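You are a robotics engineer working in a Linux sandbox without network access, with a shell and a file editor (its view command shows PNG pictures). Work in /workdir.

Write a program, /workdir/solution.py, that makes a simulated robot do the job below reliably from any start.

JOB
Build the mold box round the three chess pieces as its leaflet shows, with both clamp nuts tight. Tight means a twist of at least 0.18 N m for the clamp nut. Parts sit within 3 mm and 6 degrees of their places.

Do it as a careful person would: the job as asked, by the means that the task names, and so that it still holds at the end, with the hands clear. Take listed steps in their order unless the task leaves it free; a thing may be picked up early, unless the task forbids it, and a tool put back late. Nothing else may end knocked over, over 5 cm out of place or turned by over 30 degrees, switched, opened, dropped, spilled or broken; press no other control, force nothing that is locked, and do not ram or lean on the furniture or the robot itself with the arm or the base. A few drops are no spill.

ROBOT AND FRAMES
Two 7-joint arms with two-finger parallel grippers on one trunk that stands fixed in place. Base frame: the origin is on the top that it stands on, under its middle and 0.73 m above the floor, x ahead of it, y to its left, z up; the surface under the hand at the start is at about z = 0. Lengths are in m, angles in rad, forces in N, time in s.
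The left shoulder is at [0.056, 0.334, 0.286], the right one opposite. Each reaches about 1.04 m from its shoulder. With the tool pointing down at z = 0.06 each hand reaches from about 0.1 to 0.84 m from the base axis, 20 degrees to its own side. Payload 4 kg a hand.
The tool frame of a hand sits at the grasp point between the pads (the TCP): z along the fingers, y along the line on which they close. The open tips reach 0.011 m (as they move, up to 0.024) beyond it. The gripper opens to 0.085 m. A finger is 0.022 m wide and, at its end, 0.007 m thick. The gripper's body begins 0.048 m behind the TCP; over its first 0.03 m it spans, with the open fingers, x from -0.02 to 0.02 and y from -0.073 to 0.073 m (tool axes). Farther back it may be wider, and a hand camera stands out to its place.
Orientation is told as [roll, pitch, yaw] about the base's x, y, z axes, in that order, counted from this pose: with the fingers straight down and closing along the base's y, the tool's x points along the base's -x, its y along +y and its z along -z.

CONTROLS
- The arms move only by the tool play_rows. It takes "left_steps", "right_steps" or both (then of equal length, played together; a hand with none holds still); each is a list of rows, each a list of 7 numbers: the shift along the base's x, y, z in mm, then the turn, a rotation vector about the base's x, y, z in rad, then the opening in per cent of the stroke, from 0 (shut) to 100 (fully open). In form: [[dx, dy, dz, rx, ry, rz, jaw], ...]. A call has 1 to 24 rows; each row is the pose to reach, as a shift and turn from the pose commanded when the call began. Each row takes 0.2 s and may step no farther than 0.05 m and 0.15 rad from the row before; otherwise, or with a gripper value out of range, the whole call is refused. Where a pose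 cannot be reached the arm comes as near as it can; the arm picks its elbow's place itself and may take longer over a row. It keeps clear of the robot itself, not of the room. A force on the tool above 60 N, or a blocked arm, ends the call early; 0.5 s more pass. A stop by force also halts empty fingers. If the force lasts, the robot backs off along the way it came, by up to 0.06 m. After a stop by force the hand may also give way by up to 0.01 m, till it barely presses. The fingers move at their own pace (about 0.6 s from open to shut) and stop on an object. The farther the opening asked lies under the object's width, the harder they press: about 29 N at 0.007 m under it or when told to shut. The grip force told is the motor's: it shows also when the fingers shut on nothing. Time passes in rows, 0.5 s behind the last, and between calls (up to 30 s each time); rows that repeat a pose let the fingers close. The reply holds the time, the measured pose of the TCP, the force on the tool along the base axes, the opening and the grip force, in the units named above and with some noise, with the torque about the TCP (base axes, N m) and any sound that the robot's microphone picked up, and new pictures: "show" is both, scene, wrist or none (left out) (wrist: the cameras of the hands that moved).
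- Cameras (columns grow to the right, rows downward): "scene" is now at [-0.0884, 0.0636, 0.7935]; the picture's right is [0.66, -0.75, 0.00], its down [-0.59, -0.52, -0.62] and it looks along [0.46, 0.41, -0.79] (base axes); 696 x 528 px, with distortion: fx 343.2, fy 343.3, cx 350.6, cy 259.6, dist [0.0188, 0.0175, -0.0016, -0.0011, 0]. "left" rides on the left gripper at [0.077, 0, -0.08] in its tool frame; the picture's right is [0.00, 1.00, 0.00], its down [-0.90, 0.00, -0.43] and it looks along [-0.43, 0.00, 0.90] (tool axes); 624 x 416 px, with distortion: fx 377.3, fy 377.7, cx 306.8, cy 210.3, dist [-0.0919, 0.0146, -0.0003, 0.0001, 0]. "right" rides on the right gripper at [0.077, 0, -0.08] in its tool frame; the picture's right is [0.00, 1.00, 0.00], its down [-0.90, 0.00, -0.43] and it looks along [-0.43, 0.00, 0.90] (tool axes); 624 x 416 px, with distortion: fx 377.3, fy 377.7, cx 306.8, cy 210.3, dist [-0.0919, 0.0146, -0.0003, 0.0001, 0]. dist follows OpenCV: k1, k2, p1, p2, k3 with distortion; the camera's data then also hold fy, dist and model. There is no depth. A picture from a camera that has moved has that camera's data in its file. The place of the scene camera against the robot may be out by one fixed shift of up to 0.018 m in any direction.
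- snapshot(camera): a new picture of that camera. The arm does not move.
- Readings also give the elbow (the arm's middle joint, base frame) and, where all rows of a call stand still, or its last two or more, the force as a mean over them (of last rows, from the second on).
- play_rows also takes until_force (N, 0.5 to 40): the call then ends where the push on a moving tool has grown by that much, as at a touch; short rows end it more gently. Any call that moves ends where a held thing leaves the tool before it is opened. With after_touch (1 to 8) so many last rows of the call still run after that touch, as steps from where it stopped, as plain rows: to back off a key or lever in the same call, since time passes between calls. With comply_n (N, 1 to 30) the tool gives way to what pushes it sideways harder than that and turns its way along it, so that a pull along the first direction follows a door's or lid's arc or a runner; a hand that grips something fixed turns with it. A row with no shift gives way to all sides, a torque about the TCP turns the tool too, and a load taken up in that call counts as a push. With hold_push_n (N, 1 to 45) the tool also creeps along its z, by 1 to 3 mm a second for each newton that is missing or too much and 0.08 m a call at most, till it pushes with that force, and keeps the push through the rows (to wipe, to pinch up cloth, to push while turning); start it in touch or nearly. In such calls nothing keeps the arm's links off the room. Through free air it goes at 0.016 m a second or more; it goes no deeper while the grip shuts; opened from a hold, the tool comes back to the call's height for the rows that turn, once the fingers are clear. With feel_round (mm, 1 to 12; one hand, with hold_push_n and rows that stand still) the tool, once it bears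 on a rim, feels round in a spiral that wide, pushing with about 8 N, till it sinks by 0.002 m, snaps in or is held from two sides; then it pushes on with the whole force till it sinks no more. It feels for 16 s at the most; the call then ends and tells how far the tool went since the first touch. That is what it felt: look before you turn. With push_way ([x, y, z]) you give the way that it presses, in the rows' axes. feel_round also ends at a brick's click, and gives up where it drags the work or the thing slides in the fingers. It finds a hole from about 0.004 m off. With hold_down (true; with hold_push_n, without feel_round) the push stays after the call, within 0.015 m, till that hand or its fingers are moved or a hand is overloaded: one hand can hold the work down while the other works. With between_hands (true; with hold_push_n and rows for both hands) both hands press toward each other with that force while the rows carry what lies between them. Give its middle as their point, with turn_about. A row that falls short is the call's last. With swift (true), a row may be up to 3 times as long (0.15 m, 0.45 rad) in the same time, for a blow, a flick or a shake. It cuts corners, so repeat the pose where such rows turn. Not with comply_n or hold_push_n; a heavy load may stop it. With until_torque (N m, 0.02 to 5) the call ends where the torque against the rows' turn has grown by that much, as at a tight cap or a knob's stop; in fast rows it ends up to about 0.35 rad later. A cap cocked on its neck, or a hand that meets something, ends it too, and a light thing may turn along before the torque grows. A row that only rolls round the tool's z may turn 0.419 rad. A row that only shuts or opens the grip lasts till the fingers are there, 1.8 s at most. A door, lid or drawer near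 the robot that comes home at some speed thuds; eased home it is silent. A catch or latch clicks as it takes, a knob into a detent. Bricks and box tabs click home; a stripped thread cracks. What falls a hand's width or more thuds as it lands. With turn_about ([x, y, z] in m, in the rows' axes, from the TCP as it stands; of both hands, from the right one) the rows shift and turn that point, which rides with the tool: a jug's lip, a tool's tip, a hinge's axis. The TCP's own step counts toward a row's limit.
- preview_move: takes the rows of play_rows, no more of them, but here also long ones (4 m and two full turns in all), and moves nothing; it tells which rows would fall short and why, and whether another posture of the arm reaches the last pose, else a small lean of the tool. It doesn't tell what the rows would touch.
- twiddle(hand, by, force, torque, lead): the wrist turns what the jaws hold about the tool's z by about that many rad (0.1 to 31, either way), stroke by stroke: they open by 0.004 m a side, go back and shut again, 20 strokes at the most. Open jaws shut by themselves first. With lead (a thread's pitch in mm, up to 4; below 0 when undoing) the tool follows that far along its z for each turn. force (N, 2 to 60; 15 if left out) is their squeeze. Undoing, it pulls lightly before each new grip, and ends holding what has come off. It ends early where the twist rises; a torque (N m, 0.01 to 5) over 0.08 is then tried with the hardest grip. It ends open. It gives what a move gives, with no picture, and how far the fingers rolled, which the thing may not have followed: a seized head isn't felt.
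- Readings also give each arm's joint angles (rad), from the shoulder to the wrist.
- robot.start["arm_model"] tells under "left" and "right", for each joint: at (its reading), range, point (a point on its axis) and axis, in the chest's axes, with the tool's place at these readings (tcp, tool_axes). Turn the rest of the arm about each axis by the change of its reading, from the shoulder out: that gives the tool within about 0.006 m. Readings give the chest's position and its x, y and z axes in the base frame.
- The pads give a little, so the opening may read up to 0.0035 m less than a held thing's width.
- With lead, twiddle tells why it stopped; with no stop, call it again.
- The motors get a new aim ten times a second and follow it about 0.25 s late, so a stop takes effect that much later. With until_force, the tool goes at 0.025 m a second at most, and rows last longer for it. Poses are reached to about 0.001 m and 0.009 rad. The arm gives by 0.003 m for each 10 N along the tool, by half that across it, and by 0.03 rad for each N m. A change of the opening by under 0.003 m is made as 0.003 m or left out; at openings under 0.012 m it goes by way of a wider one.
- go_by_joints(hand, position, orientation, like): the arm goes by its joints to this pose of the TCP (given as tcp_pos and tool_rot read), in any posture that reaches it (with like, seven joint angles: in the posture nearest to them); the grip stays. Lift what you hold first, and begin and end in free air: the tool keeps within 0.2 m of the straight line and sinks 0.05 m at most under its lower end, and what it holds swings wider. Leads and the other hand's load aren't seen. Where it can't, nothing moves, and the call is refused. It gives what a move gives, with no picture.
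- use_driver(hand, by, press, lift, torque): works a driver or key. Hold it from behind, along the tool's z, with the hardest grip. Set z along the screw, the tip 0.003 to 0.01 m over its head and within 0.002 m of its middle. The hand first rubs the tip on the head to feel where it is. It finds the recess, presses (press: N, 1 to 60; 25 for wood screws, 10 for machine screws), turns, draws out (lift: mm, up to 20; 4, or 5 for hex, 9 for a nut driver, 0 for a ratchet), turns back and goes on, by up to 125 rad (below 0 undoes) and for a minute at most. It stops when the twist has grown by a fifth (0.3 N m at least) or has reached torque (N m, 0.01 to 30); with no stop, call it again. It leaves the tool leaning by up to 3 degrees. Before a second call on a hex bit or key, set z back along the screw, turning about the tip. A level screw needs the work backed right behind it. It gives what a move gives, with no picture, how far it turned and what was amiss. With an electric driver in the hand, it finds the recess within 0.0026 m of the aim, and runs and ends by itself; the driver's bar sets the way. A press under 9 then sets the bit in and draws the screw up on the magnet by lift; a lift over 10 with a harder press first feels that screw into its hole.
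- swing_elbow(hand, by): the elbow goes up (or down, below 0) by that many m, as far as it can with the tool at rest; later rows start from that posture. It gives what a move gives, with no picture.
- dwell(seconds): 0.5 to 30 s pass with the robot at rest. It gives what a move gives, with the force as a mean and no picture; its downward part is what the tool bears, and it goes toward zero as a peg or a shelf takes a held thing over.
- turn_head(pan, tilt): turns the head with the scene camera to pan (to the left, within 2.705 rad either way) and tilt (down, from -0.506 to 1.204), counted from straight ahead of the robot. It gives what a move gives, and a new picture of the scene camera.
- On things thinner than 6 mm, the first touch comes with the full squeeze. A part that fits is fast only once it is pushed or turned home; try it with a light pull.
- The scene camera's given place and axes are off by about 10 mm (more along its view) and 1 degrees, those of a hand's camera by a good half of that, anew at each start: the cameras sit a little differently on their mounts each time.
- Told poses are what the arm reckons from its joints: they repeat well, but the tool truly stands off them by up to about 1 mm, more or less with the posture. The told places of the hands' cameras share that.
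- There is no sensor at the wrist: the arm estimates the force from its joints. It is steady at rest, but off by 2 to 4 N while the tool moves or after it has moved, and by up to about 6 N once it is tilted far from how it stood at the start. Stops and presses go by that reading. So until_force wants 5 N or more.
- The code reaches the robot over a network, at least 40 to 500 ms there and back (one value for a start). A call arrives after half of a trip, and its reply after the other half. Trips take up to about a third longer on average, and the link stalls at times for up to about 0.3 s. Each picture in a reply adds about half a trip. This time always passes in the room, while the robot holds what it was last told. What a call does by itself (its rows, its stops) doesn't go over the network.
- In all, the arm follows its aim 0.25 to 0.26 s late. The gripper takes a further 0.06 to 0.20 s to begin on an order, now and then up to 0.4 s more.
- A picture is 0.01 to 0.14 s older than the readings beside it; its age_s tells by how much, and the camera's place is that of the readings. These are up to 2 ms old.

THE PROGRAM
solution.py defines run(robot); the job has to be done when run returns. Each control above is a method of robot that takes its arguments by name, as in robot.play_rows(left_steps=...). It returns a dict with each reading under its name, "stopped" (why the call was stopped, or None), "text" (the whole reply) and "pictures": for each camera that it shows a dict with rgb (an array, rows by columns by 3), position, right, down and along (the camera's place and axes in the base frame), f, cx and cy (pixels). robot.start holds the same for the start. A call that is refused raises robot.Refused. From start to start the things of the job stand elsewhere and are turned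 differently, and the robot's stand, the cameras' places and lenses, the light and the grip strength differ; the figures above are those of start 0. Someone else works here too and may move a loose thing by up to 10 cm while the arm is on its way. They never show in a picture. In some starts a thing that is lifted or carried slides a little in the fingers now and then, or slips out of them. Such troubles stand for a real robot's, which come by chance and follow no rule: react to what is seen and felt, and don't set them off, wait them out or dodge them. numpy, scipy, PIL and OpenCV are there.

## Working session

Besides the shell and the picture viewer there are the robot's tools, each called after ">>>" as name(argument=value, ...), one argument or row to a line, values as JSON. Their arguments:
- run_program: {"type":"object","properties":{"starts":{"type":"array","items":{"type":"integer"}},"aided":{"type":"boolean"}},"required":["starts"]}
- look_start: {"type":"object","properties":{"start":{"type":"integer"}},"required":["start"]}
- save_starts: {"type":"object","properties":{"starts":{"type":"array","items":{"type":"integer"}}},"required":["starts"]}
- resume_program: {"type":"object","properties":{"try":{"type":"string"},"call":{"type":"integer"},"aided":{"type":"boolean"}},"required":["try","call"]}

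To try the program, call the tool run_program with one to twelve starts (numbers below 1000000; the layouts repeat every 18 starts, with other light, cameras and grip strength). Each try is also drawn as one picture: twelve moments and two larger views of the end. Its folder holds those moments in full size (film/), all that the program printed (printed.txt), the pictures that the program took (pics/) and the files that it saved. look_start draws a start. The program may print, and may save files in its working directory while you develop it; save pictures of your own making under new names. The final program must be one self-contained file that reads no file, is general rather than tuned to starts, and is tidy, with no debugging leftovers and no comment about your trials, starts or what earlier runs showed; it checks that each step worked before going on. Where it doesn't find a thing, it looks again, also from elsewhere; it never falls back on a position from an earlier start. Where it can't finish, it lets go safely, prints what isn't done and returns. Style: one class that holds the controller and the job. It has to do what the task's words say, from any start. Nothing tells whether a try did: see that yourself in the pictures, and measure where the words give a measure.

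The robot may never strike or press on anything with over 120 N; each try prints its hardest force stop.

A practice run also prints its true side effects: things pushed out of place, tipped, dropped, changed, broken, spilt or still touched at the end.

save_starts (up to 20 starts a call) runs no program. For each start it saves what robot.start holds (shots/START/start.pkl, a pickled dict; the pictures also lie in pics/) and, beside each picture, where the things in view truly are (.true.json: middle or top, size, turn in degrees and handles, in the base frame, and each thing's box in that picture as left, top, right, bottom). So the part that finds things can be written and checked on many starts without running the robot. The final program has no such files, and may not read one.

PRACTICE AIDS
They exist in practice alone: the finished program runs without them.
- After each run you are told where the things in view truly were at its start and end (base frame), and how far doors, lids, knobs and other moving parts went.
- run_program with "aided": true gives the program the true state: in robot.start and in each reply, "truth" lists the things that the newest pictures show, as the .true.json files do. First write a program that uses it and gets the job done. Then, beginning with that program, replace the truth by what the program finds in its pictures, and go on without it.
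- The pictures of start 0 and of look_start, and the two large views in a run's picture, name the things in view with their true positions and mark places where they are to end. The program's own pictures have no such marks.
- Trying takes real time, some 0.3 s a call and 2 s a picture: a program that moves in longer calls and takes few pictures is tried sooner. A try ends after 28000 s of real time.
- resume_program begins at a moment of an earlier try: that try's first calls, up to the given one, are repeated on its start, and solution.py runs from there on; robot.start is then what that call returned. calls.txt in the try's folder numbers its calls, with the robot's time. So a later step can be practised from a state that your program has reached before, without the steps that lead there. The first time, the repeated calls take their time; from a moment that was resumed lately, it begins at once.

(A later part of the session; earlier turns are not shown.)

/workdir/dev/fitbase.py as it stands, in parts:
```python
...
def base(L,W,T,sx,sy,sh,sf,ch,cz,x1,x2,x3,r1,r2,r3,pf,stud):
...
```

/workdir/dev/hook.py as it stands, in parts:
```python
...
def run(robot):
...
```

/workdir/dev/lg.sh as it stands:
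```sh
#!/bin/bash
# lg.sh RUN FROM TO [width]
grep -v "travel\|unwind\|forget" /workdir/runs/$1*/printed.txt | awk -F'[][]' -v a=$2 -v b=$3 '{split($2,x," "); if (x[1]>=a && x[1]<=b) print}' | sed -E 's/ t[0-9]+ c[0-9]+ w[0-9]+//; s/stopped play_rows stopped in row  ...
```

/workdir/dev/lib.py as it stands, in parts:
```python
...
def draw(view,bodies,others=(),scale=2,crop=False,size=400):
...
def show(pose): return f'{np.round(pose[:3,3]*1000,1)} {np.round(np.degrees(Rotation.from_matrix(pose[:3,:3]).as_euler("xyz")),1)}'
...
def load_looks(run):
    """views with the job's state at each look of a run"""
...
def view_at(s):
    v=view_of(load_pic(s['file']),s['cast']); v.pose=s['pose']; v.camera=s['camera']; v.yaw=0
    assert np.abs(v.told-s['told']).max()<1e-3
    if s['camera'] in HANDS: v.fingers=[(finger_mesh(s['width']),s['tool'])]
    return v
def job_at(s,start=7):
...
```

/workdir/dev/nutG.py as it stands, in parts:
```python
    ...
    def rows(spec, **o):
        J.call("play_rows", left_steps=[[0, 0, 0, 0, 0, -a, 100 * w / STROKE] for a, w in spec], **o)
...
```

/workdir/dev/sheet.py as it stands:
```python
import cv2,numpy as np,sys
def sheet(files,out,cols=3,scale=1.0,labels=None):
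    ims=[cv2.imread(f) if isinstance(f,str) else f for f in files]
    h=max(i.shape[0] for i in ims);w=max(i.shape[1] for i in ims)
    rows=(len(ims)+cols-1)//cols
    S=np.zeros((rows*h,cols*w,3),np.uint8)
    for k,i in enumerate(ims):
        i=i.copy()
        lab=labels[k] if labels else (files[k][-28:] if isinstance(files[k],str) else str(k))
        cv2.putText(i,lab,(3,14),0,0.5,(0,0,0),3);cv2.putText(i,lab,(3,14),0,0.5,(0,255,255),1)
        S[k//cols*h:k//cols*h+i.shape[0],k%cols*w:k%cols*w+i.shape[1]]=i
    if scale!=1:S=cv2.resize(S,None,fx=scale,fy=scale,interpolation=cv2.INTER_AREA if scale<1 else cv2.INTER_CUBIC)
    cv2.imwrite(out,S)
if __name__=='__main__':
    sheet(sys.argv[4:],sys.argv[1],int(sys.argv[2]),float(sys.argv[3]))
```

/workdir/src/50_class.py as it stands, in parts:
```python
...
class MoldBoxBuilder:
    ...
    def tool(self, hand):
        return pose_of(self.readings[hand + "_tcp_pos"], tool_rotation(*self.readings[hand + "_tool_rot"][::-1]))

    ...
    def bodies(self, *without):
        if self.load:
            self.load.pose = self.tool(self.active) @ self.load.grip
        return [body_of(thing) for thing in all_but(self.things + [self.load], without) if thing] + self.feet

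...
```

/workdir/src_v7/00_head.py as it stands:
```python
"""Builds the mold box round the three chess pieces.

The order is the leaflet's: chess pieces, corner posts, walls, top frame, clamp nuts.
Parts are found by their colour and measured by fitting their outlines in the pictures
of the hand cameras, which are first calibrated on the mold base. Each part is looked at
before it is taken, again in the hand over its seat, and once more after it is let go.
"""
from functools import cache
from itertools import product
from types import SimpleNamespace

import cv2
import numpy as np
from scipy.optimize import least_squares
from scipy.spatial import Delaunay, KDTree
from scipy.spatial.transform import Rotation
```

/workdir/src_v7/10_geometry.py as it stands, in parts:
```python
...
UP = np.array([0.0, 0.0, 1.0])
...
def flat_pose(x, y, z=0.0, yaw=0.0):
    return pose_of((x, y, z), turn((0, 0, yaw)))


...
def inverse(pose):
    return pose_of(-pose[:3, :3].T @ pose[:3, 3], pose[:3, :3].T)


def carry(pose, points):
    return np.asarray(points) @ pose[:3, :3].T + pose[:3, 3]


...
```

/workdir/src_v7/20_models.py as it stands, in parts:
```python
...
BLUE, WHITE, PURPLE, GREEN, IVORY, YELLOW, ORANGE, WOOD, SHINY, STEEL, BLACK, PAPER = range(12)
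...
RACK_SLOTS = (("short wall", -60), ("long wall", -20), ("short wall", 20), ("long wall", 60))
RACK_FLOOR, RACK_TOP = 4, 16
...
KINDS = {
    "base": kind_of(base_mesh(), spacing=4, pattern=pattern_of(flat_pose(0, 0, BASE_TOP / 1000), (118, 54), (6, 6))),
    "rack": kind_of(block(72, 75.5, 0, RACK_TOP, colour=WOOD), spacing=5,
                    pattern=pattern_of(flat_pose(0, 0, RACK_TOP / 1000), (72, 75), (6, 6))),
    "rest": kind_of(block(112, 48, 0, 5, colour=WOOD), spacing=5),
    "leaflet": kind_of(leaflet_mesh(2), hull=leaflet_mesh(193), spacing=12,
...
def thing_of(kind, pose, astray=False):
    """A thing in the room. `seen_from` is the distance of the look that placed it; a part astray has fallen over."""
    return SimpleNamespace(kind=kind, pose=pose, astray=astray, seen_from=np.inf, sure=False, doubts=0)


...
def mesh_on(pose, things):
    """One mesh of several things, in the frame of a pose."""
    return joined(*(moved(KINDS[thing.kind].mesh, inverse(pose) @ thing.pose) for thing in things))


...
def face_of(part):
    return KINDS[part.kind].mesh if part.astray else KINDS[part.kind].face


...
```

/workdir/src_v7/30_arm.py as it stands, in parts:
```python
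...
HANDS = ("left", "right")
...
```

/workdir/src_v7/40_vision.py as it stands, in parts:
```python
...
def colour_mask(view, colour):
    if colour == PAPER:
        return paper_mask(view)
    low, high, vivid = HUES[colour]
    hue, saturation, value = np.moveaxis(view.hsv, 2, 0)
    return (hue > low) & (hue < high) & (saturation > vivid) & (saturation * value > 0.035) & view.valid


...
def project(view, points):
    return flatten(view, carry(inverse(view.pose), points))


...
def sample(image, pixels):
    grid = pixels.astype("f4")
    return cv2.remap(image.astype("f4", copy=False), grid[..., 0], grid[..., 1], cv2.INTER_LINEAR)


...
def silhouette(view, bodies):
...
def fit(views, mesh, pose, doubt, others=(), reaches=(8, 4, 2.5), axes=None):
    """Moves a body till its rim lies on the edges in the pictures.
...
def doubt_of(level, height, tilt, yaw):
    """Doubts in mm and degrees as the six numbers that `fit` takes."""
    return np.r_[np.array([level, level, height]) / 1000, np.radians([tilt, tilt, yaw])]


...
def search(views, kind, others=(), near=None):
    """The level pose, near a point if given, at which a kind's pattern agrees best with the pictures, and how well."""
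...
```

```bash
cd /workdir; cat dev/lib.py; sed -n '/^def fit(/,/^def [a-z_]*(/p' src/40_vision.py; grep -n "^def " src/40_vision.py src/20_models.py src/10_geometry.py | cut -d: -f3 | cut -d'(' -f1 | sed 's/def //' | tr '\n' ' '
```

```text
import glob,json,pickle,sys,time
sys.path.insert(0,'/workdir/dev')
exec(''.join(open(f).read() for f in sorted(glob.glob('/workdir/src/*.py'))))
from sheet import sheet
np.set_printoptions(precision=4,suppress=True,linewidth=200)
def load_pic(path):
    p=json.load(open(path[:-4]+'.json')); p['rgb']=cv2.imread(path)[...,::-1].copy(); return p
def draw(view,bodies,others=(),scale=2,crop=False,size=400):
    os_=[outline(view,m,p,list(others)) for m,p in bodies]
    px=np.vstack([o.pixels for o in os_]+[np.zeros((0,2))])
    im=np.clip(view.rgb[...,::-1],0,255).astype('u1')
    if crop and len(px):
        c=(px.max(0)+px.min(0))/2; s=max(40,np.ptp(px,axis=0).max()*0.6); scale=size/2/s
        im=cv2.warpAffine(im,np.array([[scale,0,size/2-c[0]*scale],[0,scale,size/2-c[1]*scale]]),(size,size),flags=cv2.INTER_CUBIC); px=(px-c)*scale+size/2
    else:
        im=cv2.resize(im,None,fx=scale,fy=scale,interpolation=cv2.INTER_CUBIC); px=(px+0.5)*scale-0.5
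    for p in px: cv2.circle(im,tuple(np.round(p).astype(int)),1 if scale>1.3 else 0,(0,0,255),-1)
    return im
def show(pose): return f'{np.round(pose[:3,3]*1000,1)} {np.round(np.degrees(Rotation.from_matrix(pose[:3,:3]).as_euler("xyz")),1)}'
def load_view(path):
    p=load_pic(path); return view_of(p,colour_cast(p['rgb']))
def load_looks(run):
    """views with the job's state at each look of a run"""
    run=glob.glob(f'/workdir/runs/{run}*')[0]
    out=[]; f=open(f'{run}/looks.pkl','rb')
    pics={p[:-5]+'.png':json.load(open(p))['position'] for p in sorted(glob.glob(f'{run}/pics/*.json')) if 'true' not in p}
    used=set()
    while True:
        try: s=pickle.load(f)
        except EOFError: break
        c=[p for p,q in pics.items() if np.abs(np.array(q)-s['told'][:3,3]).max()<1e-6 and s['camera'] in p.split('/')[-1]]
        s['file']=([p for p in c if p not in used and '/000_' not in p] or c)[0]; used.add(s['file']); out.append(s)
    return out
def view_at(s):
    v=view_of(load_pic(s['file']),s['cast']); v.pose=s['pose']; v.camera=s['camera']; v.yaw=0
    assert np.abs(v.told-s['told']).max()<1e-3
    if s['camera'] in HANDS: v.fingers=[(finger_mesh(s['width']),s['tool'])]
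    return v
def job_at(s,start=7):
    J=MoldBoxBuilder(SimpleNamespace(start=pickle.load(open(f'/workdir/shots/{start%18}/start.pkl','rb'))))
    J.things=[SimpleNamespace(**{'astray':False,'doubts':0,**t}) for t in s['things']]; b=J.known('base')
    if b: J.base.pose=b[0].pose; J.things=[J.base]+all_but(J.things,b)
    J.mounts={h:np.eye(4) for h in HANDS}
    J.parked={h:np.vstack([rod(J.arms[h].shoulder,J.arms[h].shoulder+[0,0,0.4],0.07),rod(J.resting_pose(h,1.6*g,0.27,0)[:3,3]+[0,0,0.08],J.resting_pose(h,1.6*g,0.27,0)[:3,3]+[0,0,0.3],0.11)]) for h,g in zip(HANDS,(1,-1))}
    if b: J.area=np.vstack([carry(t.pose,KINDS[t.kind].mesh.points)[:,:2] for t in J.things if t.kind!='leaflet'])
    for seat in J.seats:
        seat.part=next((t for t in J.known(seat.kind) if np.linalg.norm(t.pose[:3,3]-pose_at(seat)[:3,3])<0.003),None)
    if s['camera'] in HANDS:
        h=s['camera']; J.active=h; J.load=s['load'] and SimpleNamespace(**{'astray':False,**s['load']})
        J.readings[h+'_tcp_pos']=s['tool'][:3,3]; J.readings[h+'_tool_rot']=tool_angles(s['tool']); J.readings[h+'_gripper_width']=s['width']
    return J
def job_of(run,n):
    d=glob.glob(f'/workdir/runs/{run}*')[0]; st=int(d.split('start')[1])
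    J=MoldBoxBuilder(SimpleNamespace(start=pickle.load(open(f'/workdir/shots/{st%18}/start.pkl','rb'))))
    vars(J).update(pickle.load(open(f'{d}/state_{n:03d}.pkl','rb')))
    for seat in J.seats: seat.toll=0.0
    return J
def fit(views, mesh, pose, doubt, others=(), reaches=(8, 4, 2.5), axes=None):
    """Moves a body till its rim lies on the edges in the pictures.

    doubt: how far it may be from `pose` (three shifts and three turns, about the pose `axes`).
    The result's support is the share of the rim that the pictures bear out; its firmness is
    that share among the edges that hold the body in the level direction where it is least.
    """
    axes = pose_of(pose[:3, 3]) if axes is None else axes
    local, state = inverse(axes) @ pose, np.zeros(7)
    scale = np.r_[doubt, 0.25]
    result = nothing = SimpleNamespace(pose=pose, support=0.0, firmness=0.0, count=0, miss=np.inf)
    for reach in reaches:
        rows, offsets, weights = [], [], []
        for view in views:
            rim = outline(view, mesh, result.pose, list(others))
            if len(rim.pixels):
                offset, weight = find_edges(view, rim, reach)
                seen = carry(inverse(view.pose) @ result.pose, rim.points)
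                pull = np.c_[rim.normals, -(rim.normals * seen[:, :2]).sum(1) / seen[:, 2]] * view.f / seen[:, 2:]
                pull = pull @ (view.pose[:3, :3].T @ axes[:3, :3])
                lever = carry(inverse(axes) @ result.pose, rim.points) - state[:3]
                rows.append(np.c_[pull, np.cross(lever, pull), rim.colours != WHITE])
                offsets.append(offset - state[6] * (rim.colours != WHITE))
                weights.append(weight)
        if sum(map(len, rows)) < 12:
            return nothing
        rows, offsets, weights = np.vstack(rows) * scale, np.concatenate(offsets), np.concatenate(weights)
        trust, step = min(1.0, 60 / len(rows)) / 0.3 ** 2, np.zeros(7)
        for width in np.geomspace(reach, max(0.5, reach / 5), 5):
            robust = trust * weights / (1 + ((offsets - rows @ step) / width) ** 2) ** 2
            step = np.linalg.solve((rows.T * robust) @ rows + np.eye(7), (rows.T * robust) @ offsets - state / scale)
        state = state + step * scale
        misses = np.abs(offsets - rows @ step)
        borne, level = (misses < 1.0) & (weights > 0.2), rows[:, :2] / scale[:2]
        shares = np.linalg.solve(level.T @ level + np.eye(2), level[borne].T @ level[borne])
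        result = SimpleNamespace(pose=axes @ nudge(state[:6]) @ local, count=len(rows), support=borne.mean(),
                                 firmness=np.linalg.eigvals(shares).real.min(),
                                 miss=np.mean(np.where(weights > 0.2, np.minimum(misses, 2), 2)))
    return result


def doubt_of(level, height, tilt, yaw):
colour_cast view_of grown paper_mask colour_mask flatten project on_level sample front_faces first_hit silhouette plain_mask outline find_edges fit doubt_of agreement search stray_mask blobs turned_by_grooves has_bore recognise adopt fit_into_patches mismatch flat_nut make_out in_sight shows_nothing shows_wall shows_part fit_rack fit_frame solve_mounts base_mesh post_mesh wall_mesh frame_mesh leaflet_mesh piece_mesh pattern_of hold_of kind_of piece_kind wall_kind ring_mesh thing_of all_but mesh_on body_of face_of middle_of height_of resting grounded laid_flat quarter_turned place_of pose_at leaflet_seats rack_places pose_of turn turn_vector flat_pose nudge shifted inverse carry turned_over levelled yaw_of tilt_of apart distance_to_line rectangle circle solid block turned mesh_of joined moved surface_points 
```

```bash
cd /workdir; dev/lg.sh 038_start151 39 55 150 | head -30; cat > dev/t63.py <<'E'
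from lib import *
L=load_looks('038_start151')
for i,s in enumerate(L):
    if 39<=s['n']<=56: print(i,s['n'],s['camera'],s['file'][-14:],[t['kind'] for t in s['things']].count('rack'))
E
cd dev; python t63.py
```

```text
[ 39] find_base right [384.2 17.7 3. ] [ 0.3 0.2 -99.4] 1.0 498 0.15
[ 39] mounts {'left': '[ 0.4 -2.8 1. ] [ 0. -0.1 -0.1]', 'right': '[-0.2 -6.1 2.3] [ 0.2 -0. 0.6]'}
[ 39] leaflet [483.6 -12.4 0.2] [ 0. -0.1 -86.8] False 
[ 39] leaflet [ 476.8 -642.8 0.2] [ -0.2 -0.4 -89.8] False 
[ 39] base [377.6 16. 0. ] [ 0. 0. -100.] False 
[ 55] leaflet [498.3 -10.1 1.7] [ 0.1 0.1 -87.2] False 
[ 55] leaflet [ 486.2 -630.8 0.2] [ -0.2 -0.5 -89.8] False 
[ 55] base [377.6 16. 0. ] [ 0. 0. -100.] False 
[ 55] frame [229.6 31.1 13. ] [-0.2 0.1 90.3] False 
[ 55] rest [229.6 31.1 0. ] [ 0. 0. 90.3] False 
[ 55] rack [373.8 266.2 0. ] [ 0. 0. -179.7] False 
[ 55] short wall [373.5 326.2 4. ] [ 0. 0. -179.7] False 
[ 55] long wall [373.7 286.2 4. ] [ 0. 0. -179.7] False 
[ 55] short wall [373.9 246.2 4. ] [ 0. 0. -179.7] False 
[ 55] long wall [374.1 206.2 4. ] [ 0. 0. -179.7] False 
[ 55] post [ 305.6 -138.7 0.1] [ 0. 0. -130.1] True 
[ 55] post [ 283. -239.5 0.1] [-0. -0. 36.6] False 
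[ 55] post [ 218. -112.6 0.1] [ 0. -0. 90.1] False 
[ 55] pawn [ 355.9 -144. -0.1] [-0. -0. 0.] True 
[ 55] nut [106.1 -14.6 -0.1] [ 0. -0. 0.] False 
[ 55] nut [234. 293.1 -0.3] [-0. -0. 0.] False 
[ 55] rook [ 155.5 -150.1 0. ] [-0. 0. 0.] False 
[ 55] post [ 195.5 -233.5 0. ] [ 0. -0. -6.] False 
[ 55] bishop [ 419. -310.7 -0. ] [-0. -0. -0.] False 
[ 55] plan rook [ 0.156 -0.15 ] 1.01 left lean 0/0 w27 -> base [0.384 0.054 0.011] tilt 0
[ 55] plan_step rook [ 0.156 -0.15 ] 1.01 left lean 0/0 w27 -> base [0.384 0.054 0.011] tilt 0
11 39 right /053_right.png 0
12 41 right /055_right.png 0
13 44 right /059_right.png 0
14 46 right /062_right.png 0
15 48 right /064_right.png 0
16 51 right /068_right.png 1
17 53 right /070_right.png 1
18 55 right /073_right.png 1
```

```bash
cd /workdir/dev; cat > t63.py <<'E'
from lib import *
L=load_looks('038_start151')
views=[view_at(L[i]) for i in (14,15)]
J=job_at(L[15],151)
others=J.bodies()
pose,score=search(views,KINDS['rack'],others,J.base.pose[:3,3]); print(show(pose),score)
walls = [thing_of(kind, flat_pose(0, y / 1000, RACK_FLOOR / 1000)) for kind, y in RACK_SLOTS]
wood, orange, options = KINDS["rack"].mesh, mesh_on(np.eye(4), walls), []
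ims=[]
for k in range(4):
    rack = pose @ flat_pose(0, 0, 0, k * np.pi / 2)
    for reaches in ((10, 5), (4, 2.5)):
        result = fit(views, wood, rack, doubt_of(8, 0.3, 0.1, 4), others + [(orange, rack)], reaches)
        rack = result.pose
    ex=sum((silhouette(view, [(orange, rack)]) * view.valid * (3 * colour_mask(view, ORANGE) - 1)).sum() for view in views)
    r2=fit(views, orange, rack, doubt_of(3, 0.3, 0.1, 1), others + [(wood, rack)], (6, 4, 2.5))
    print(k,show(rack),round(result.support,2),ex,round(r2.support,2),round(r2.miss,2),r2.count)
    if k in (0,2): ims.append(np.hstack([draw(v,[(orange,rack),(wood,rack)],scale=1) for v in views]))
ims.append(np.hstack([np.repeat((colour_mask(v,ORANGE)*255).astype('u1')[...,None],3,2) for v in views]))
cv2.imwrite('v1.png',np.vstack(ims))
E
python t63.py; sed -n '/^def colour_mask/,/^def /p' ../src/40_vision.py
```

```text
[372. 268.   0.] [  0.   0. 176.] 0.8867030143737793
0 [373.2 265.6  -0.3] [   0.     0.  -179.7] 0.94 3427 0.58 0.89 942
1 [370.5 267.2   1. ] [  0.    0.  -89.8] 0.53 -11849 0.23 1.52 946
2 [374.5 268.9   0.1] [ 0.   0.  -0.7] 0.48 9403 0.95 0.22 943
3 [368.6 267.2   1. ] [-0.1 -0.  90.3] 0.62 -13061 0.08 1.85 945
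def colour_mask(view, colour):
    if colour == PAPER:
        return paper_mask(view)
    low, high, vivid = HUES[colour]
    hue, saturation, value = np.moveaxis(view.hsv, 2, 0)
    return (hue > low) & (hue < high) & (saturation > vivid) & (saturation * value > 0.035) & view.valid


def flatten(view, points):
```

```bash
cd /workdir/dev; cat t62.py; ls ../runs | sed 's/_start.*//' | uniq -c | tail -22; sed -n '/^def wall_mesh/,/^def frame_mesh/p;/^def wall_kind/,/^def ring_mesh/p;/^def face_of/,/^def middle_of/p' ../src/20_models.py; sed -n '/^def project/,/^def front_faces/p;/^def agreement/,/^def search/p' ../src/40_vision.py; grep -n "HUES" ../src/00_head.py ../src/40_vision.py | head -3
```

```text
from lib import *
from multiprocessing import Pool
def one(run):
    out=[]
    for s in load_looks(run):
        if s['load'] and 'wall' in s['load']['kind'] and s['camera'] in HANDS and s['tool'][2,3]<0.2:
            J=job_at(s,int(run.split('start')[1])); v=view_at(s); part=J.load; tool=s['tool']
            r=fit([v],face_of(part),tool@getattr(part,'taken',part.grip),np.array([1.5,0.8,0.4,2,3,2])/1000,J.bodies(part),axes=tool)
            a=agreement(v,face_of(part),r.pose,J.bodies(part))
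            ts=[t for t in (s['truth'] or []) if t['name']==part.kind]; m=carry(r.pose,KINDS[part.kind].middle)
            t=min(ts,key=lambda t:np.linalg.norm(m-t['centre'])) if ts else None
            out.append((round(a[0],2),round(a[1],2),round(r.support,2),r.count,run,s['n'],part.kind,round(s['width'],3),t and ((m-t['centre'])*1000).round(1).tolist(),t and t['tilt']))
    return out
if __name__=='__main__':
    runs=[d.split('/')[-1] for d in sorted(glob.glob('/workdir/runs/03[134]_*'))]
    with Pool(2) as P: R=sum(P.map(one,runs),[])
    print(len(R),np.percentile([r[0] for r in R],[1,5,25,50]))
    for r in sorted(R,key=lambda r:r[0])[:12]: print(r)
    print()
    for r in sorted(R,key=lambda r:r[2])[:10]: print(r)
      1 016
     10 017
      1 018
      1 019
      1 020
      1 021
      1 022
      8 023
      1 024
      1 025
     10 026
      1 027
     12 029
     12 030
     12 031
      1 032
     12 033
      8 034
      1 035
      1 036
     12 037
     12 038
def wall_mesh(half):
    rings = ((0, half - 3, 1.7), (3, half, 2.5), (59, half, 2.5), (62, half - 3, 1.7))
    return solid([(z, rectangle(x, y)) for z, x, y in rings], colour=ORANGE)


def frame_mesh():
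def wall_kind(half, edges):
    """A wall is held by its faces; one that lies flat is taken by two of its edges, with the tips on the table."""
    holds = [hold_of((0, 0, 45), 5, [9]), hold_of((0, 0, 54), 5, [6], poor=0.5)]
    holds += [hold_of(point, width, [], [3, 2.2], across, 1.5) for point, width, across in edges]
    return kind_of(wall_mesh(half), holds, 2, 2, (0, 1, 0), [(0, 90, 0), (90, 0, 0)], skim=-1)


def ring_mesh(z, outer, inner):
def face_of(part):
    return KINDS[part.kind].mesh if part.astray else KINDS[part.kind].face


def middle_of(thing):
def project(view, points):
    return flatten(view, carry(inverse(view.pose), points))


def on_level(view, pixel, z):
    ray = view.pose[:3, :3] @ np.r_[(np.asarray(pixel) - view.centre) / view.f, 1]
    return view.pose[:3, 3] + ray * (z - view.pose[2, 3]) / min(ray[2], -0.05)


def sample(image, pixels):
    grid = pixels.astype("f4")
    return cv2.remap(image.astype("f4", copy=False), grid[..., 0], grid[..., 1], cv2.INTER_LINEAR)


def front_faces(view, bodies):
def agreement(view, mesh, pose, others=()):
    """How well a body's colour fills just its shape in a picture, and the share of it that is in sight."""
    points = carry(inverse(view.pose) @ pose, mesh.points)
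    if points[:, 2].max() < 0.05:
        return 0.0, 0.0
    size = np.array(view.valid.shape[::-1])
    flat = np.clip(flatten(view, points), -size, 2 * size)
    step = max(np.sqrt(np.ptp(flat, axis=0).prod() / 900), 1)
    grid = np.dstack(np.meshgrid(*(np.arange(low - 3 * step, high + 3 * step, step)
                                   for low, high in zip(flat.min(0), flat.max(0)))))
    pixels, own = grid.reshape(-1, 2), front_faces(view, [(mesh, pose)])[0]
    shape = first_hit(view, own, pixels)[0] >= 0
    corners, colours = front_faces(view, [(mesh, pose)] + list(others) + view.fingers)
    hit = first_hit(view, corners, pixels)[0]
    colour, there = mesh.colours[0], np.r_[colours, -1][hit]
    valid = sample(view.valid, grid).ravel() > 0.9
    mine = (hit >= 0) & (hit < len(own)) & (there == colour) & valid
    round_it = grown(shape.reshape(grid.shape[:2]), 3).ravel() & ~mine & ~BLENDS[colour, there] & valid
    coloured = sample(plain_mask(view, colour, others), grid).ravel() > 0.5
    return ((coloured & mine).sum() / max((mine | coloured & round_it).sum(), 1),
            mine.sum() / max(shape.sum(), 1))


def search(views, kind, others=(), near=None):
../src/40_vision.py:12:HUES = {BLUE: (205, 240, 0.3), PURPLE: (246, 290, 0.22), GREEN: (105, 160, 0.2), IVORY: (32, 58, 0.12),
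../src/40_vision.py:67:    low, high, vivid = HUES[colour]
```

```bash
cd /workdir/dev; cat > t64.py <<'E'
from lib import *
from multiprocessing import Pool
def slide_of(view, kind, pose):
    ends = carry(pose, np.array([[x, 0, z] for x in (-1, 1) for z in (-1, 1)]) * (kind.half - [0.003, 0, 0]) + kind.middle)
    end = ends[project(view, ends)[:, 1].argmax()]
    slides = np.arange(-0.008, 0.016, 0.00025)
    pixels = project(view, end - slides[:, None] * UP)
    valid = sample(view.valid, pixels[None]).ravel() > 0.9
    orange = sample(colour_mask(view, ORANGE), pixels[None]).ravel() > 0.5
    k = len(slides) - np.argmin(orange[::-1]) if not orange.all() else 0
    return (slides[min(k, len(slides) - 1)], valid.mean(), orange.mean(), pixels[32].round())
def one(run):
    out=[]
    for s in load_looks(run):
        if s['load'] and 'wall' in s['load']['kind'] and s['camera'] in HANDS and s['tool'][2,3]<0.25:
            J=job_at(s,int(run.split('start')[1])); v=view_at(s); part=J.load; tool=s['tool']
            pose=tool@getattr(part,'taken',part.grip)
            r=fit([v],face_of(part),pose,np.array([1.5,0.8,0.4,2,3,2])/1000,J.bodies(part),axes=tool)
            d=slide_of(v,KINDS[part.kind],pose)
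            out.append((part.kind,round(d[0]*1000,1),round(d[1],2),round(d[2],2),d[3].tolist(),((inverse(tool)@r.pose-inverse(tool)@pose)[:3,3]*1000).round(1).tolist(),round(r.support,2),round(r.miss,2),run,s['n'],round(s['width'],3)))
    return out
if __name__=='__main__':
    runs=[d.split('/')[-1] for d in sorted(glob.glob('/workdir/runs/03[013478]_*'))]
    with Pool(2) as P: R=sum(P.map(one,runs),[])
    pickle.dump(R,open('t64.pkl','wb'))
    for kind in ('short wall','long wall'):
        Q=[r for r in R if r[0]==kind and r[-1]<0.01]
        print(kind,len(Q),np.percentile([r[1] for r in Q],[0,1,5,25,50,75,95,99,100]),np.percentile([r[2] for r in Q],[0,5,50,95]),'dx',np.percentile([r[5][0] for r in Q],[0,1,5,25,50,75,95,99,100]))
    Q=[r for r in R if r[0]=='short wall' and r[-1]<0.01]
    for r in sorted(Q,key=lambda r:-r[1])[:22]: print(r[1:])
    print()
    for r in sorted(Q,key=lambda r:r[1])[:6]: print(r[1:])
    print()
    Q=[r for r in R if r[0]=='long wall' and r[-1]<0.01]
    for r in sorted(Q,key=lambda r:-abs(r[5][0]))[:10]: print(r[1:])
E
time python t64.py
```

```text
short wall 277 [-7.2 -2.  -0.7 -0.2  0.3  1.  15.8 15.8 15.8] [0.46 0.92 1.   1.  ] dx [-3.6  -1.1  -0.6   0.    0.4   0.7   2.12  6.4  11.  ]
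long wall 231 [ 1.3   5.65  9.65 15.8  15.8  15.8  15.8  15.8  15.8 ] [0.    0.    0.    0.515] dx [-2.4  -2.07 -1.05 -0.2   0.5   1.1   2.05  2.6   2.7 ]
(np.float64(15.8), np.float64(1.0), np.float64(0.0), [366.0, 402.0], [-0.1, 0.4, 0.3], np.float64(0.98), np.float64(0.26), '030_start104', 281, 0.005)
(np.float64(15.8), np.float64(1.0), np.float64(0.0), [366.0, 402.0], [-0.0, 0.4, 0.3], np.float64(0.91), np.float64(0.34), '030_start104', 283, 0.005)
(np.float64(15.8), np.float64(1.0), np.float64(0.0), [365.0, 403.0], [-0.3, -0.2, -0.1], np.float64(1.0), np.float64(0.31), '030_start104', 301, 0.005)
(np.float64(15.8), np.float64(1.0), np.float64(0.0), [364.0, 404.0], [-0.3, 0.2, -0.1], np.float64(0.99), np.float64(0.36), '030_start104', 303, 0.005)
(np.float64(15.8), np.float64(1.0), np.float64(0.0), [308.0, 334.0], [-3.6, -2.8, -0.0], np.float64(0.1), np.float64(1.85), '030_start106', 258, 0.005)
(np.float64(15.8), np.float64(1.0), np.float64(0.0), [332.0, 401.0], [-0.3, 0.7, -0.2], np.float64(0.87), np.float64(0.52), '031_start108', 198, 0.005)
(np.float64(15.8), np.float64(1.0), np.float64(0.32), [310.0, 367.0], [-0.1, -0.3, 0.0], np.float64(0.8), np.float64(0.44), '031_start118', 208, 0.005)
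(np.float64(15.8), np.float64(1.0), np.float64(0.52), [310.0, 368.0], [0.4, 0.2, -0.0], np.float64(0.84), np.float64(0.47), '031_start118', 210, 0.005)
(np.float64(15.8), np.float64(1.0), np.float64(0.54), [309.0, 366.0], [-0.2, -0.4, 0.1], np.float64(0.83), np.float64(0.46), '031_start118', 229, 0.005)
(np.float64(15.8), np.float64(1.0), np.float64(0.0), [327.0, 396.0], [0.5, 1.2, -0.6], np.float64(0.74), np.float64(0.72), '033_start126', 303, 0.005)
(np.float64(15.8), np.float64(1.0), np.float64(0.47), [316.0, 384.0], [0.6, -0.3, 0.2], np.float64(0.66), np.float64(0.78), '034_start125', 368, 0.005)
(np.float64(15.8), np.float64(1.0), np.float64(0.6), [315.0, 383.0], [0.4, -0.0, 0.2], np.float64(0.45), np.float64(1.19), '034_start125', 370, 0.005)
(np.float64(15.8), np.float64(1.0), np.float64(0.19), [328.0, 396.0], [0.8, 1.6, -0.6], np.float64(0.87), np.float64(0.51), '034_start126', 436, 0.005)
(np.float64(15.8), np.float64(1.0), np.float64(0.29), [326.0, 403.0], [1.0, -1.9, 0.1], np.float64(0.71), np.float64(0.81), '038_start148', 247, 0.005)
(np.float64(15.8), np.float64(0.78), np.float64(0.0), [319.0, 428.0], [4.9, -0.4, 0.0], np.float64(0.07), np.float64(1.84), '038_start151', 232, 0.005)
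(np.float64(15.8), np.float64(1.0), np.float64(0.0), [342.0, 401.0], [9.5, -1.8, 0.2], np.float64(0.56), np.float64(0.89), '038_start151', 312, 0.005)
(np.float64(15.8), np.float64(1.0), np.float64(0.25), [341.0, 401.0], [11.0, -1.0, 0.5], np.float64(0.54), np.float64(1.04), '038_start151', 314, 0.005)
(np.float64(15.8), np.float64(1.0), np.float64(0.0), [342.0, 400.0], [0.2, -1.8, -0.1], np.float64(0.64), np.float64(0.83), '038_start151', 320, 0.005)
(np.float64(15.8), np.float64(1.0), np.float64(0.31), [341.0, 401.0], [6.4, -1.0, 0.4], np.float64(0.76), np.float64(0.65), '038_start151', 322, 0.005)
(np.float64(15.8), np.float64(1.0), np.float64(0.48), [340.0, 400.0], [2.9, -1.4, 0.0], np.float64(0.71), np.float64(0.69), '038_start151', 328, 0.005)
(np.float64(15.8), np.float64(1.0), np.float64(0.27), [341.0, 401.0], [6.4, -1.3, 0.4], np.float64(0.79), np.float64(0.67), '038_start151', 330, 0.005)
(np.float64(15.5), np.float64(1.0), np.float64(0.5), [324.0, 403.0], [0.1, -0.7, 0.0], np.float64(0.84), np.float64(0.42), '038_start148', 245, 0.005)

(np.float64(-7.2), np.float64(0.96), np.float64(0.97), [342.0, 415.0], [0.6, 0.1, 0.1], np.float64(0.8), np.float64(0.55), '034_start130', 409, 0.005)
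(np.float64(-4.7), np.float64(1.0), np.float64(0.86), [329.0, 394.0], [0.4, 0.8, 0.1], np.float64(0.64), np.float64(0.83), '038_start145', 293, 0.005)
(np.float64(-2.0), np.float64(0.99), np.float64(0.75), [338.0, 415.0], [0.4, -0.1, 0.2], np.float64(0.99), np.float64(0.29), '033_start127', 436, 0.005)
(np.float64(-2.0), np.float64(1.0), np.float64(0.98), [337.0, 414.0], [0.2, -0.0, 0.0], np.float64(0.84), np.float64(0.51), '033_start127', 438, 0.005)
(np.float64(-1.5), np.float64(1.0), np.float64(0.73), [321.0, 364.0], [-0.4, -0.5, -0.6], np.float64(0.81), np.float64(0.53), '037_start142', 274, 0.005)
(np.float64(-1.2), np.float64(1.0), np.float64(0.72), [322.0, 364.0], [-0.5, -0.3, -1.0], np.float64(0.74), np.float64(0.51), '037_start142', 276, 0.005)

(np.float64(15.8), np.float64(0.0), np.float64(0.0), [335.0, 489.0], [2.7, 0.3, 0.9], np.float64(0.83), np.float64(0.49), '031_start113', 229, 0.005)
(np.float64(15.8), np.float64(0.0), np.float64(0.0), [331.0, 497.0], [2.7, 0.6, 0.8], np.float64(0.66), np.float64(0.8), '034_start126', 457, 0.005)
(np.float64(15.8), np.float64(0.0), np.float64(0.0), [341.0, 507.0], [2.6, 0.0, -0.4], np.float64(0.53), np.float64(1.07), '033_start131', 616, 0.005)
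(np.float64(15.8), np.float64(0.0), np.float64(0.0), [317.0, 493.0], [2.6, 0.8, 0.3], np.float64(0.9), np.float64(0.38), '038_start136', 237, 0.005)
(np.float64(15.8), np.float64(0.0), np.float64(0.0), [341.0, 508.0], [2.5, -0.2, 0.1], np.float64(0.64), np.float64(0.81), '033_start131', 593, 0.005)
(np.float64(15.8), np.float64(0.0), np.float64(0.0), [354.0, 583.0], [-2.4, -1.5, 0.2], np.float64(0.85), np.float64(0.48), '030_start105', 363, 0.005)
(np.float64(15.8), np.float64(0.0), np.float64(0.0), [329.0, 579.0], [-2.2, 0.2, 0.3], np.float64(0.92), np.float64(0.35), '030_start93', 362, 0.005)
(np.float64(15.8), np.float64(0.0), np.float64(0.0), [342.0, 518.0], [2.2, -0.1, 0.0], np.float64(0.91), np.float64(0.29), '034_start130', 628, 0.005)
(np.float64(15.8), np.float64(0.0), np.float64(0.0), [329.0, 577.0], [2.1, 0.6, 0.4], np.float64(0.92), np.float64(0.35), '030_start93', 364, 0.005)
(np.float64(15.8), np.float64(0.0), np.float64(0.0), [328.0, 576.0], [-2.1, 0.8, 0.3], np.float64(0.91), np.float64(0.38), '030_start93', 372, 0.005)
real	0m24.723s
user	0m44.023s
sys	0m1.803s
```

```bash
cd /workdir/dev; cat > t65.py <<'E'
from lib import *
cases=[('030_start104',281),('031_start108',198),('031_start118',208),('033_start126',303),('034_start125',368),('038_start148',245),('038_start148',247),('038_start143',235),('038_start143',237),('038_start145',293),('034_start130',409),('037_start142',274)]
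ims=[]
for run,n in cases:
    s=[s for s in load_looks(run) if s['n']==n][0]
    J=job_at(s,int(run.split('start')[1])); v=view_at(s); part=J.load; tool=s['tool']; pose=tool@getattr(part,'taken',part.grip)
    im=draw(v,[(KINDS[part.kind].mesh,pose)],scale=2)
    m=cv2.resize(np.repeat((colour_mask(v,ORANGE)*255).astype('u1')[...,None],3,2),None,fx=2,fy=2)
    c=int(2*project(v,carry(pose,(0,0,0.06)))[0])
    t=np.hstack([im[280:,c-45:c+45],m[280:,c-35:c+35]]); cv2.putText(t,f'{run[-3:]} {n}',(2,14),0,0.5,(255,255,255),1); ims.append(t)
cv2.imwrite('v1.png',np.hstack(ims))
E
python t65.py; sed -n 10,16p ../src/40_vision.py
```

```text
             PAPER: (0.2, 0.2, 0.2), SHINY: (0, 0, 0)}
# Least hue, greatest hue and least saturation.
HUES = {BLUE: (205, 240, 0.3), PURPLE: (246, 290, 0.22), GREEN: (105, 160, 0.2), IVORY: (32, 58, 0.12),
        YELLOW: (32, 58, 0.16), ORANGE: (15, 44, 0.62), WOOD: (18, 45, 0.2)}
WOOD_HUE = 39.5         # up to this hue, what lies on wood can't be told from it
# BLENDS[a, b]: a thing of colour a can't be made out next to one of colour b; the last column is the table.
BLENDS = np.eye(PAPER + 1, PAPER + 2, dtype=bool)
```

View /workdir/dev/v1.png

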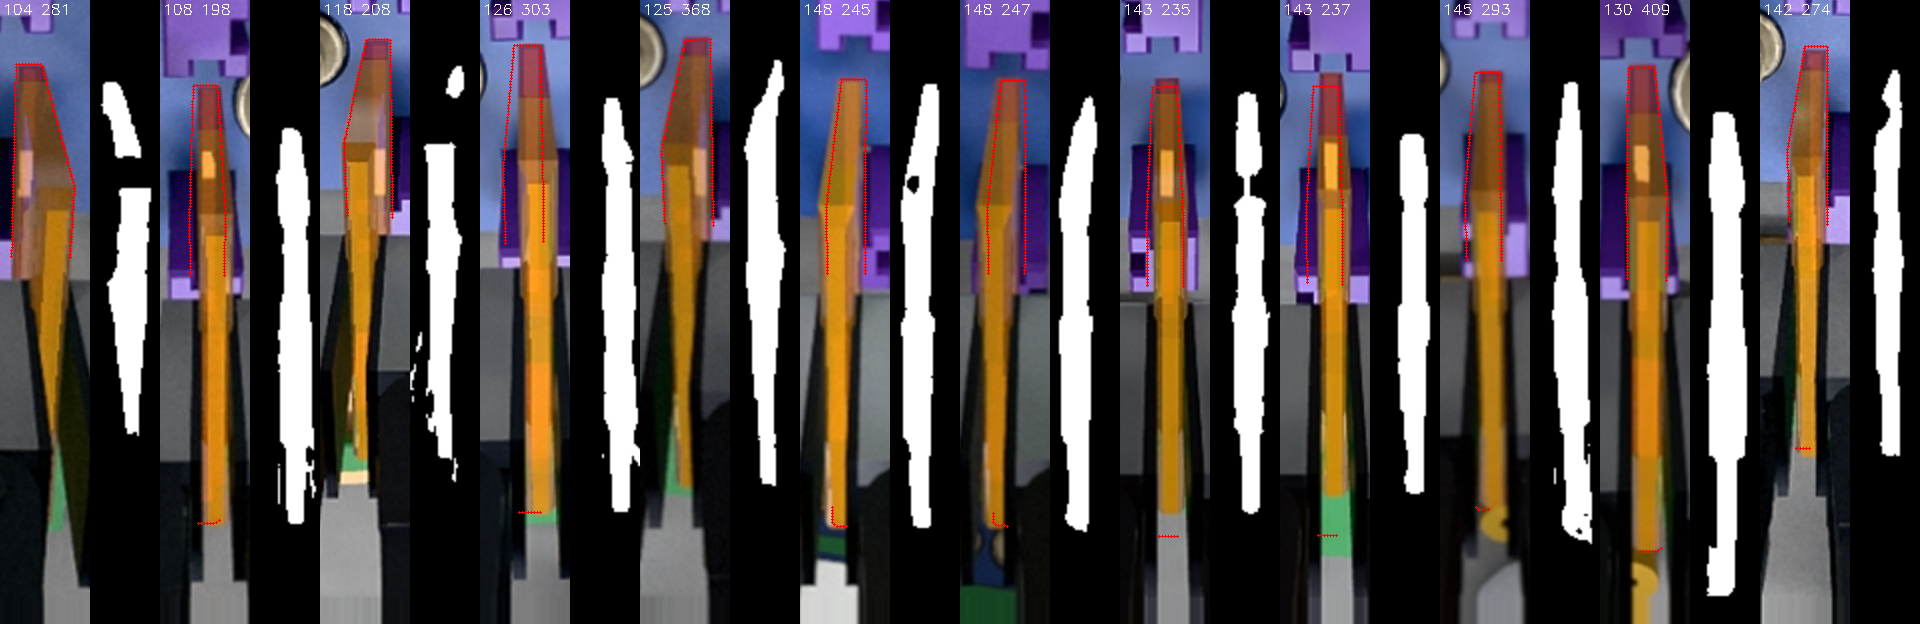

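```bash
cd /workdir; python - <<'E'
import re,glob,numpy as np
n=0
for f in sorted(glob.glob('runs/0[23]*/printed.txt')):
    cur=None; rows=[]
    for l in open(f):
        m=re.match(r'\[\s*(\d+).*?\] picked (.*?) width \S+ grip \[(.*?)\] \[(.*?)\]',l)
        if m:
            if cur and any(abs(r[1][2])>2.0 for r in rows): print(f[5:17],cur[0],rows and [(r[0],r[1].round(1).tolist(),r[2],r[3]) for r in rows[:4]],ev[:3])
            cur=(m[2],np.array(m[3].split(),float),np.array(m[4].split(),float)); rows=[]; ev=[]; n+=1
        m=re.match(r'\[\s*(\d+).*?\]\s+grip \[(.*?)\] \[(.*?)\] (\S+)',l)
        if m and cur: rows.append((int(m[1]),np.array(m[2].split(),float)-cur[1],round(float(((np.array(m[3].split(),float)-cur[2]+180)%360-180)[1]),1),m[4]))
        if cur and ('TROUBLE' in l or 'TOUCH' in l): ev.append(l.split(']',1)[1].strip()[:50])
print(n,'picks')
E
echo; grep -h -B3 -A3 "feel " runs/03[0178]*/printed.txt | grep -c "feel "; for f in runs/03[013478]*/printed.txt; do awk -v f=$f '/picked/{p=$0} /   feel /{print substr(f,6,12), substr(p,index(p,"picked"),22)}' $f; done | sort | uniq -c
```

```text
026_start49/ rook [(114, [0.8, 0.3, -0.1], 0.0, '1.0'), (116, [-0.4, 0.2, 10.6], -2.7, '0.86')] []
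029_start72/ rook [(75, [-0.3, 0.1, -8.5], 0.0, '1.0'), (77, [0.2, 0.0, -8.9], 0.0, '0.9')] []
029_start72/ bishop [(95, [1.2, 0.1, 2.3], -0.1, '0.89'), (97, [2.0, 0.5, 0.8], 0.0, '0.77')] ["TROUBLE RuntimeError('the pawn slipped out of the ", "TROUBLE RuntimeError('the pawn slipped out of the "]
029_start73/ bishop [(153, [-0.2, 0.5, 0.6], -0.2, '0.94'), (155, [-2.3, 1.0, -3.4], -7.8, '0.72')] []
029_start75/ rook [(66, [-0.4, 0.8, -0.1], 0.0, '0.97'), (68, [0.2, 0.5, -8.1], -0.1, '0.92'), (74, [3.9, 0.6, -6.6], -0.1, '0.95'), (76, [1.3, 0.8, -8.1], -0.1, '0.88')] ["TROUBLE RuntimeError('the rook did not go into its"]
029_start75/ bishop [(124, [0.2, 0.3, 0.3], -0.2, '0.81'), (126, [-2.0, 0.0, -5.0], -8.7, '0.64'), (132, [-3.8, -0.2, -3.3], -9.2, '0.97'), (134, [-5.3, -0.2, -1.6], -9.8, '0.68')] []
029_start83/ bishop [(87, [0.5, -0.1, 0.3], 0.2, '0.99'), (89, [1.7, 0.3, 12.3], -3.3, '0.81')] []
029_start84/ bishop [(105, [-0.2, 0.0, -0.2], 0.0, '0.96'), (107, [1.1, 0.4, 12.8], 1.3, '0.76')] []
029_start85/ bishop [(85, [0.3, -0.4, -0.3], 0.0, '0.92'), (87, [2.2, -0.4, 9.4], -5.7, '0.78')] []
030_start103 bishop [(97, [3.2, 0.0, -6.2], 1.5, '0.98')] ["TROUBLE RuntimeError('the bishop has shifted in th"]
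030_start103 bishop [(123, [-1.0, -0.2, 1.3], 0.8, '0.97'), (125, [0.1, -0.2, 11.7], 8.6, '0.72')] []
030_start104 pawn [(165, [0.3, -0.6, 0.0], -0.1, '0.93'), (167, [1.2, -0.2, 13.5], -2.0, '0.8')] []
030_start104 post [(205, [0.7, -1.1, 12.5], 1.2, '0.98'), (207, [1.1, -1.2, 12.1], 1.4, '0.88')] []
030_start104 long wall [(355, [0.6, 0.8, 1.4], 0.3, '0.84'), (357, [-3.8, 0.7, 6.2], -1.0, '0.82'), (361, [-4.9, -0.3, 18.3], 8.1, '0.54'), (363, [-4.9, -0.3, 18.3], 8.1, '0.55')] []
030_start105 rook [(67, [0.9, 1.3, 0.0], 0.0, '0.96'), (69, [0.9, 1.3, -7.0], 0.1, '0.8'), (75, [0.7, 1.5, -0.4], 0.2, '0.99'), (77, [3.6, 1.1, 9.5], 0.2, '0.7')] []
030_start105 pawn [(1055, [-0.5, 0.0, -0.1], 0.1, '0.98'), (1057, [-1.0, 0.1, -0.5], 0.1, '0.84'), (1063, [5.6, -2.0, -2.9], -3.0, '0.88'), (1065, [5.6, -2.0, -2.9], -3.0, '0.0')] []
030_start96/ pawn [(102, [-0.3, 0.3, 0.0], 0.0, '0.86'), (104, [-5.1, -0.1, -3.0], -5.9, '1.0')] []
031_start114 post [(119, [1.5, 0.5, 0.4], 0.0, '0.92'), (121, [0.3, 0.5, 2.1], 0.6, '0.99')] []
031_start116 bishop [(85, [-0.2, -0.5, -0.5], 0.0, '0.98'), (87, [2.1, 0.3, 11.9], 2.8, '0.75')] []
031_start117 rook [(64, [0.1, -0.8, -0.3], -0.1, '0.97'), (66, [0.2, -0.8, -7.2], -2.4, '0.92'), (72, [0.2, -1.5, -2.0], -0.7, '0.98'), (74, [1.1, -1.4, -10.5], 4.0, '0.98')] ["TROUBLE RuntimeError('the rook did not go into its"]
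031_start117 rook [(104, [1.0, -0.5, -0.1], -0.1, '0.97'), (106, [3.0, -0.1, 8.4], 1.6, '0.75')] []
031_start117 bishop [(122, [0.6, -0.6, 0.3], -0.1, '0.9'), (124, [-0.4, -0.6, -4.7], -5.6, '0.75'), (130, [1.8, -0.8, -1.5], 0.4, '0.95'), (132, [1.7, -0.7, -2.5], 0.6, '0.69')] []
031_start118 rook [(63, [0.7, -0.1, 0.1], -0.1, '0.99'), (65, [0.9, -0.1, -5.1], 1.7, '0.79'), (71, [4.0, -0.2, -3.9], 1.7, '0.95'), (73, [2.4, 0.0, -6.1], 5.5, '0.9')] []
033_start120 post [(145, [0.8, -0.2, 12.5], -0.4, '1.0'), (147, [0.2, -0.1, 12.2], -0.5, '1.0')] []
037_start143 post [(177, [2.8, 1.0, 0.9], -0.1, '0.92'), (179, [-2.5, 0.6, 10.1], 1.4, '1.0')] []
038_start136 post [(158, [2.8, -0.7, 13.7], 2.3, '1.0'), (160, [2.8, -0.3, 13.6], 2.3, '0.98')] []
1434 picks

47
      1 030_start103 picked bishop width 0.
      1 030_start105 picked long wall width
      2 030_start105 picked pawn width 0.01
      2 030_start105 picked post width 0.02
      1 030_start105 picked rook width 0.02
      2 030_start93/ picked long wall width
      1 030_start96/ picked pawn width 0.01
      1 031_start112 picked frame width 0.0
      1 031_start114 picked post width 0.02
      1 031_start116 picked pawn width 0.01
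      1 031_start117 picked bishop width 0.
      3 031_start117 picked rook width 0.02
      1 031_start118 picked nut width 0.025
      2 031_start118 picked rook width 0.02
      1 033_start122 picked long wall width
      1 034_start121 picked pawn width 0.01
      6 034_start126 picked short wall widt
     12 038_start143 picked post width 0.02
      1 038_start143 picked short wall widt
      1 038_start144 picked nut width 0.026
     13 038_start151 picked short wall widt
```

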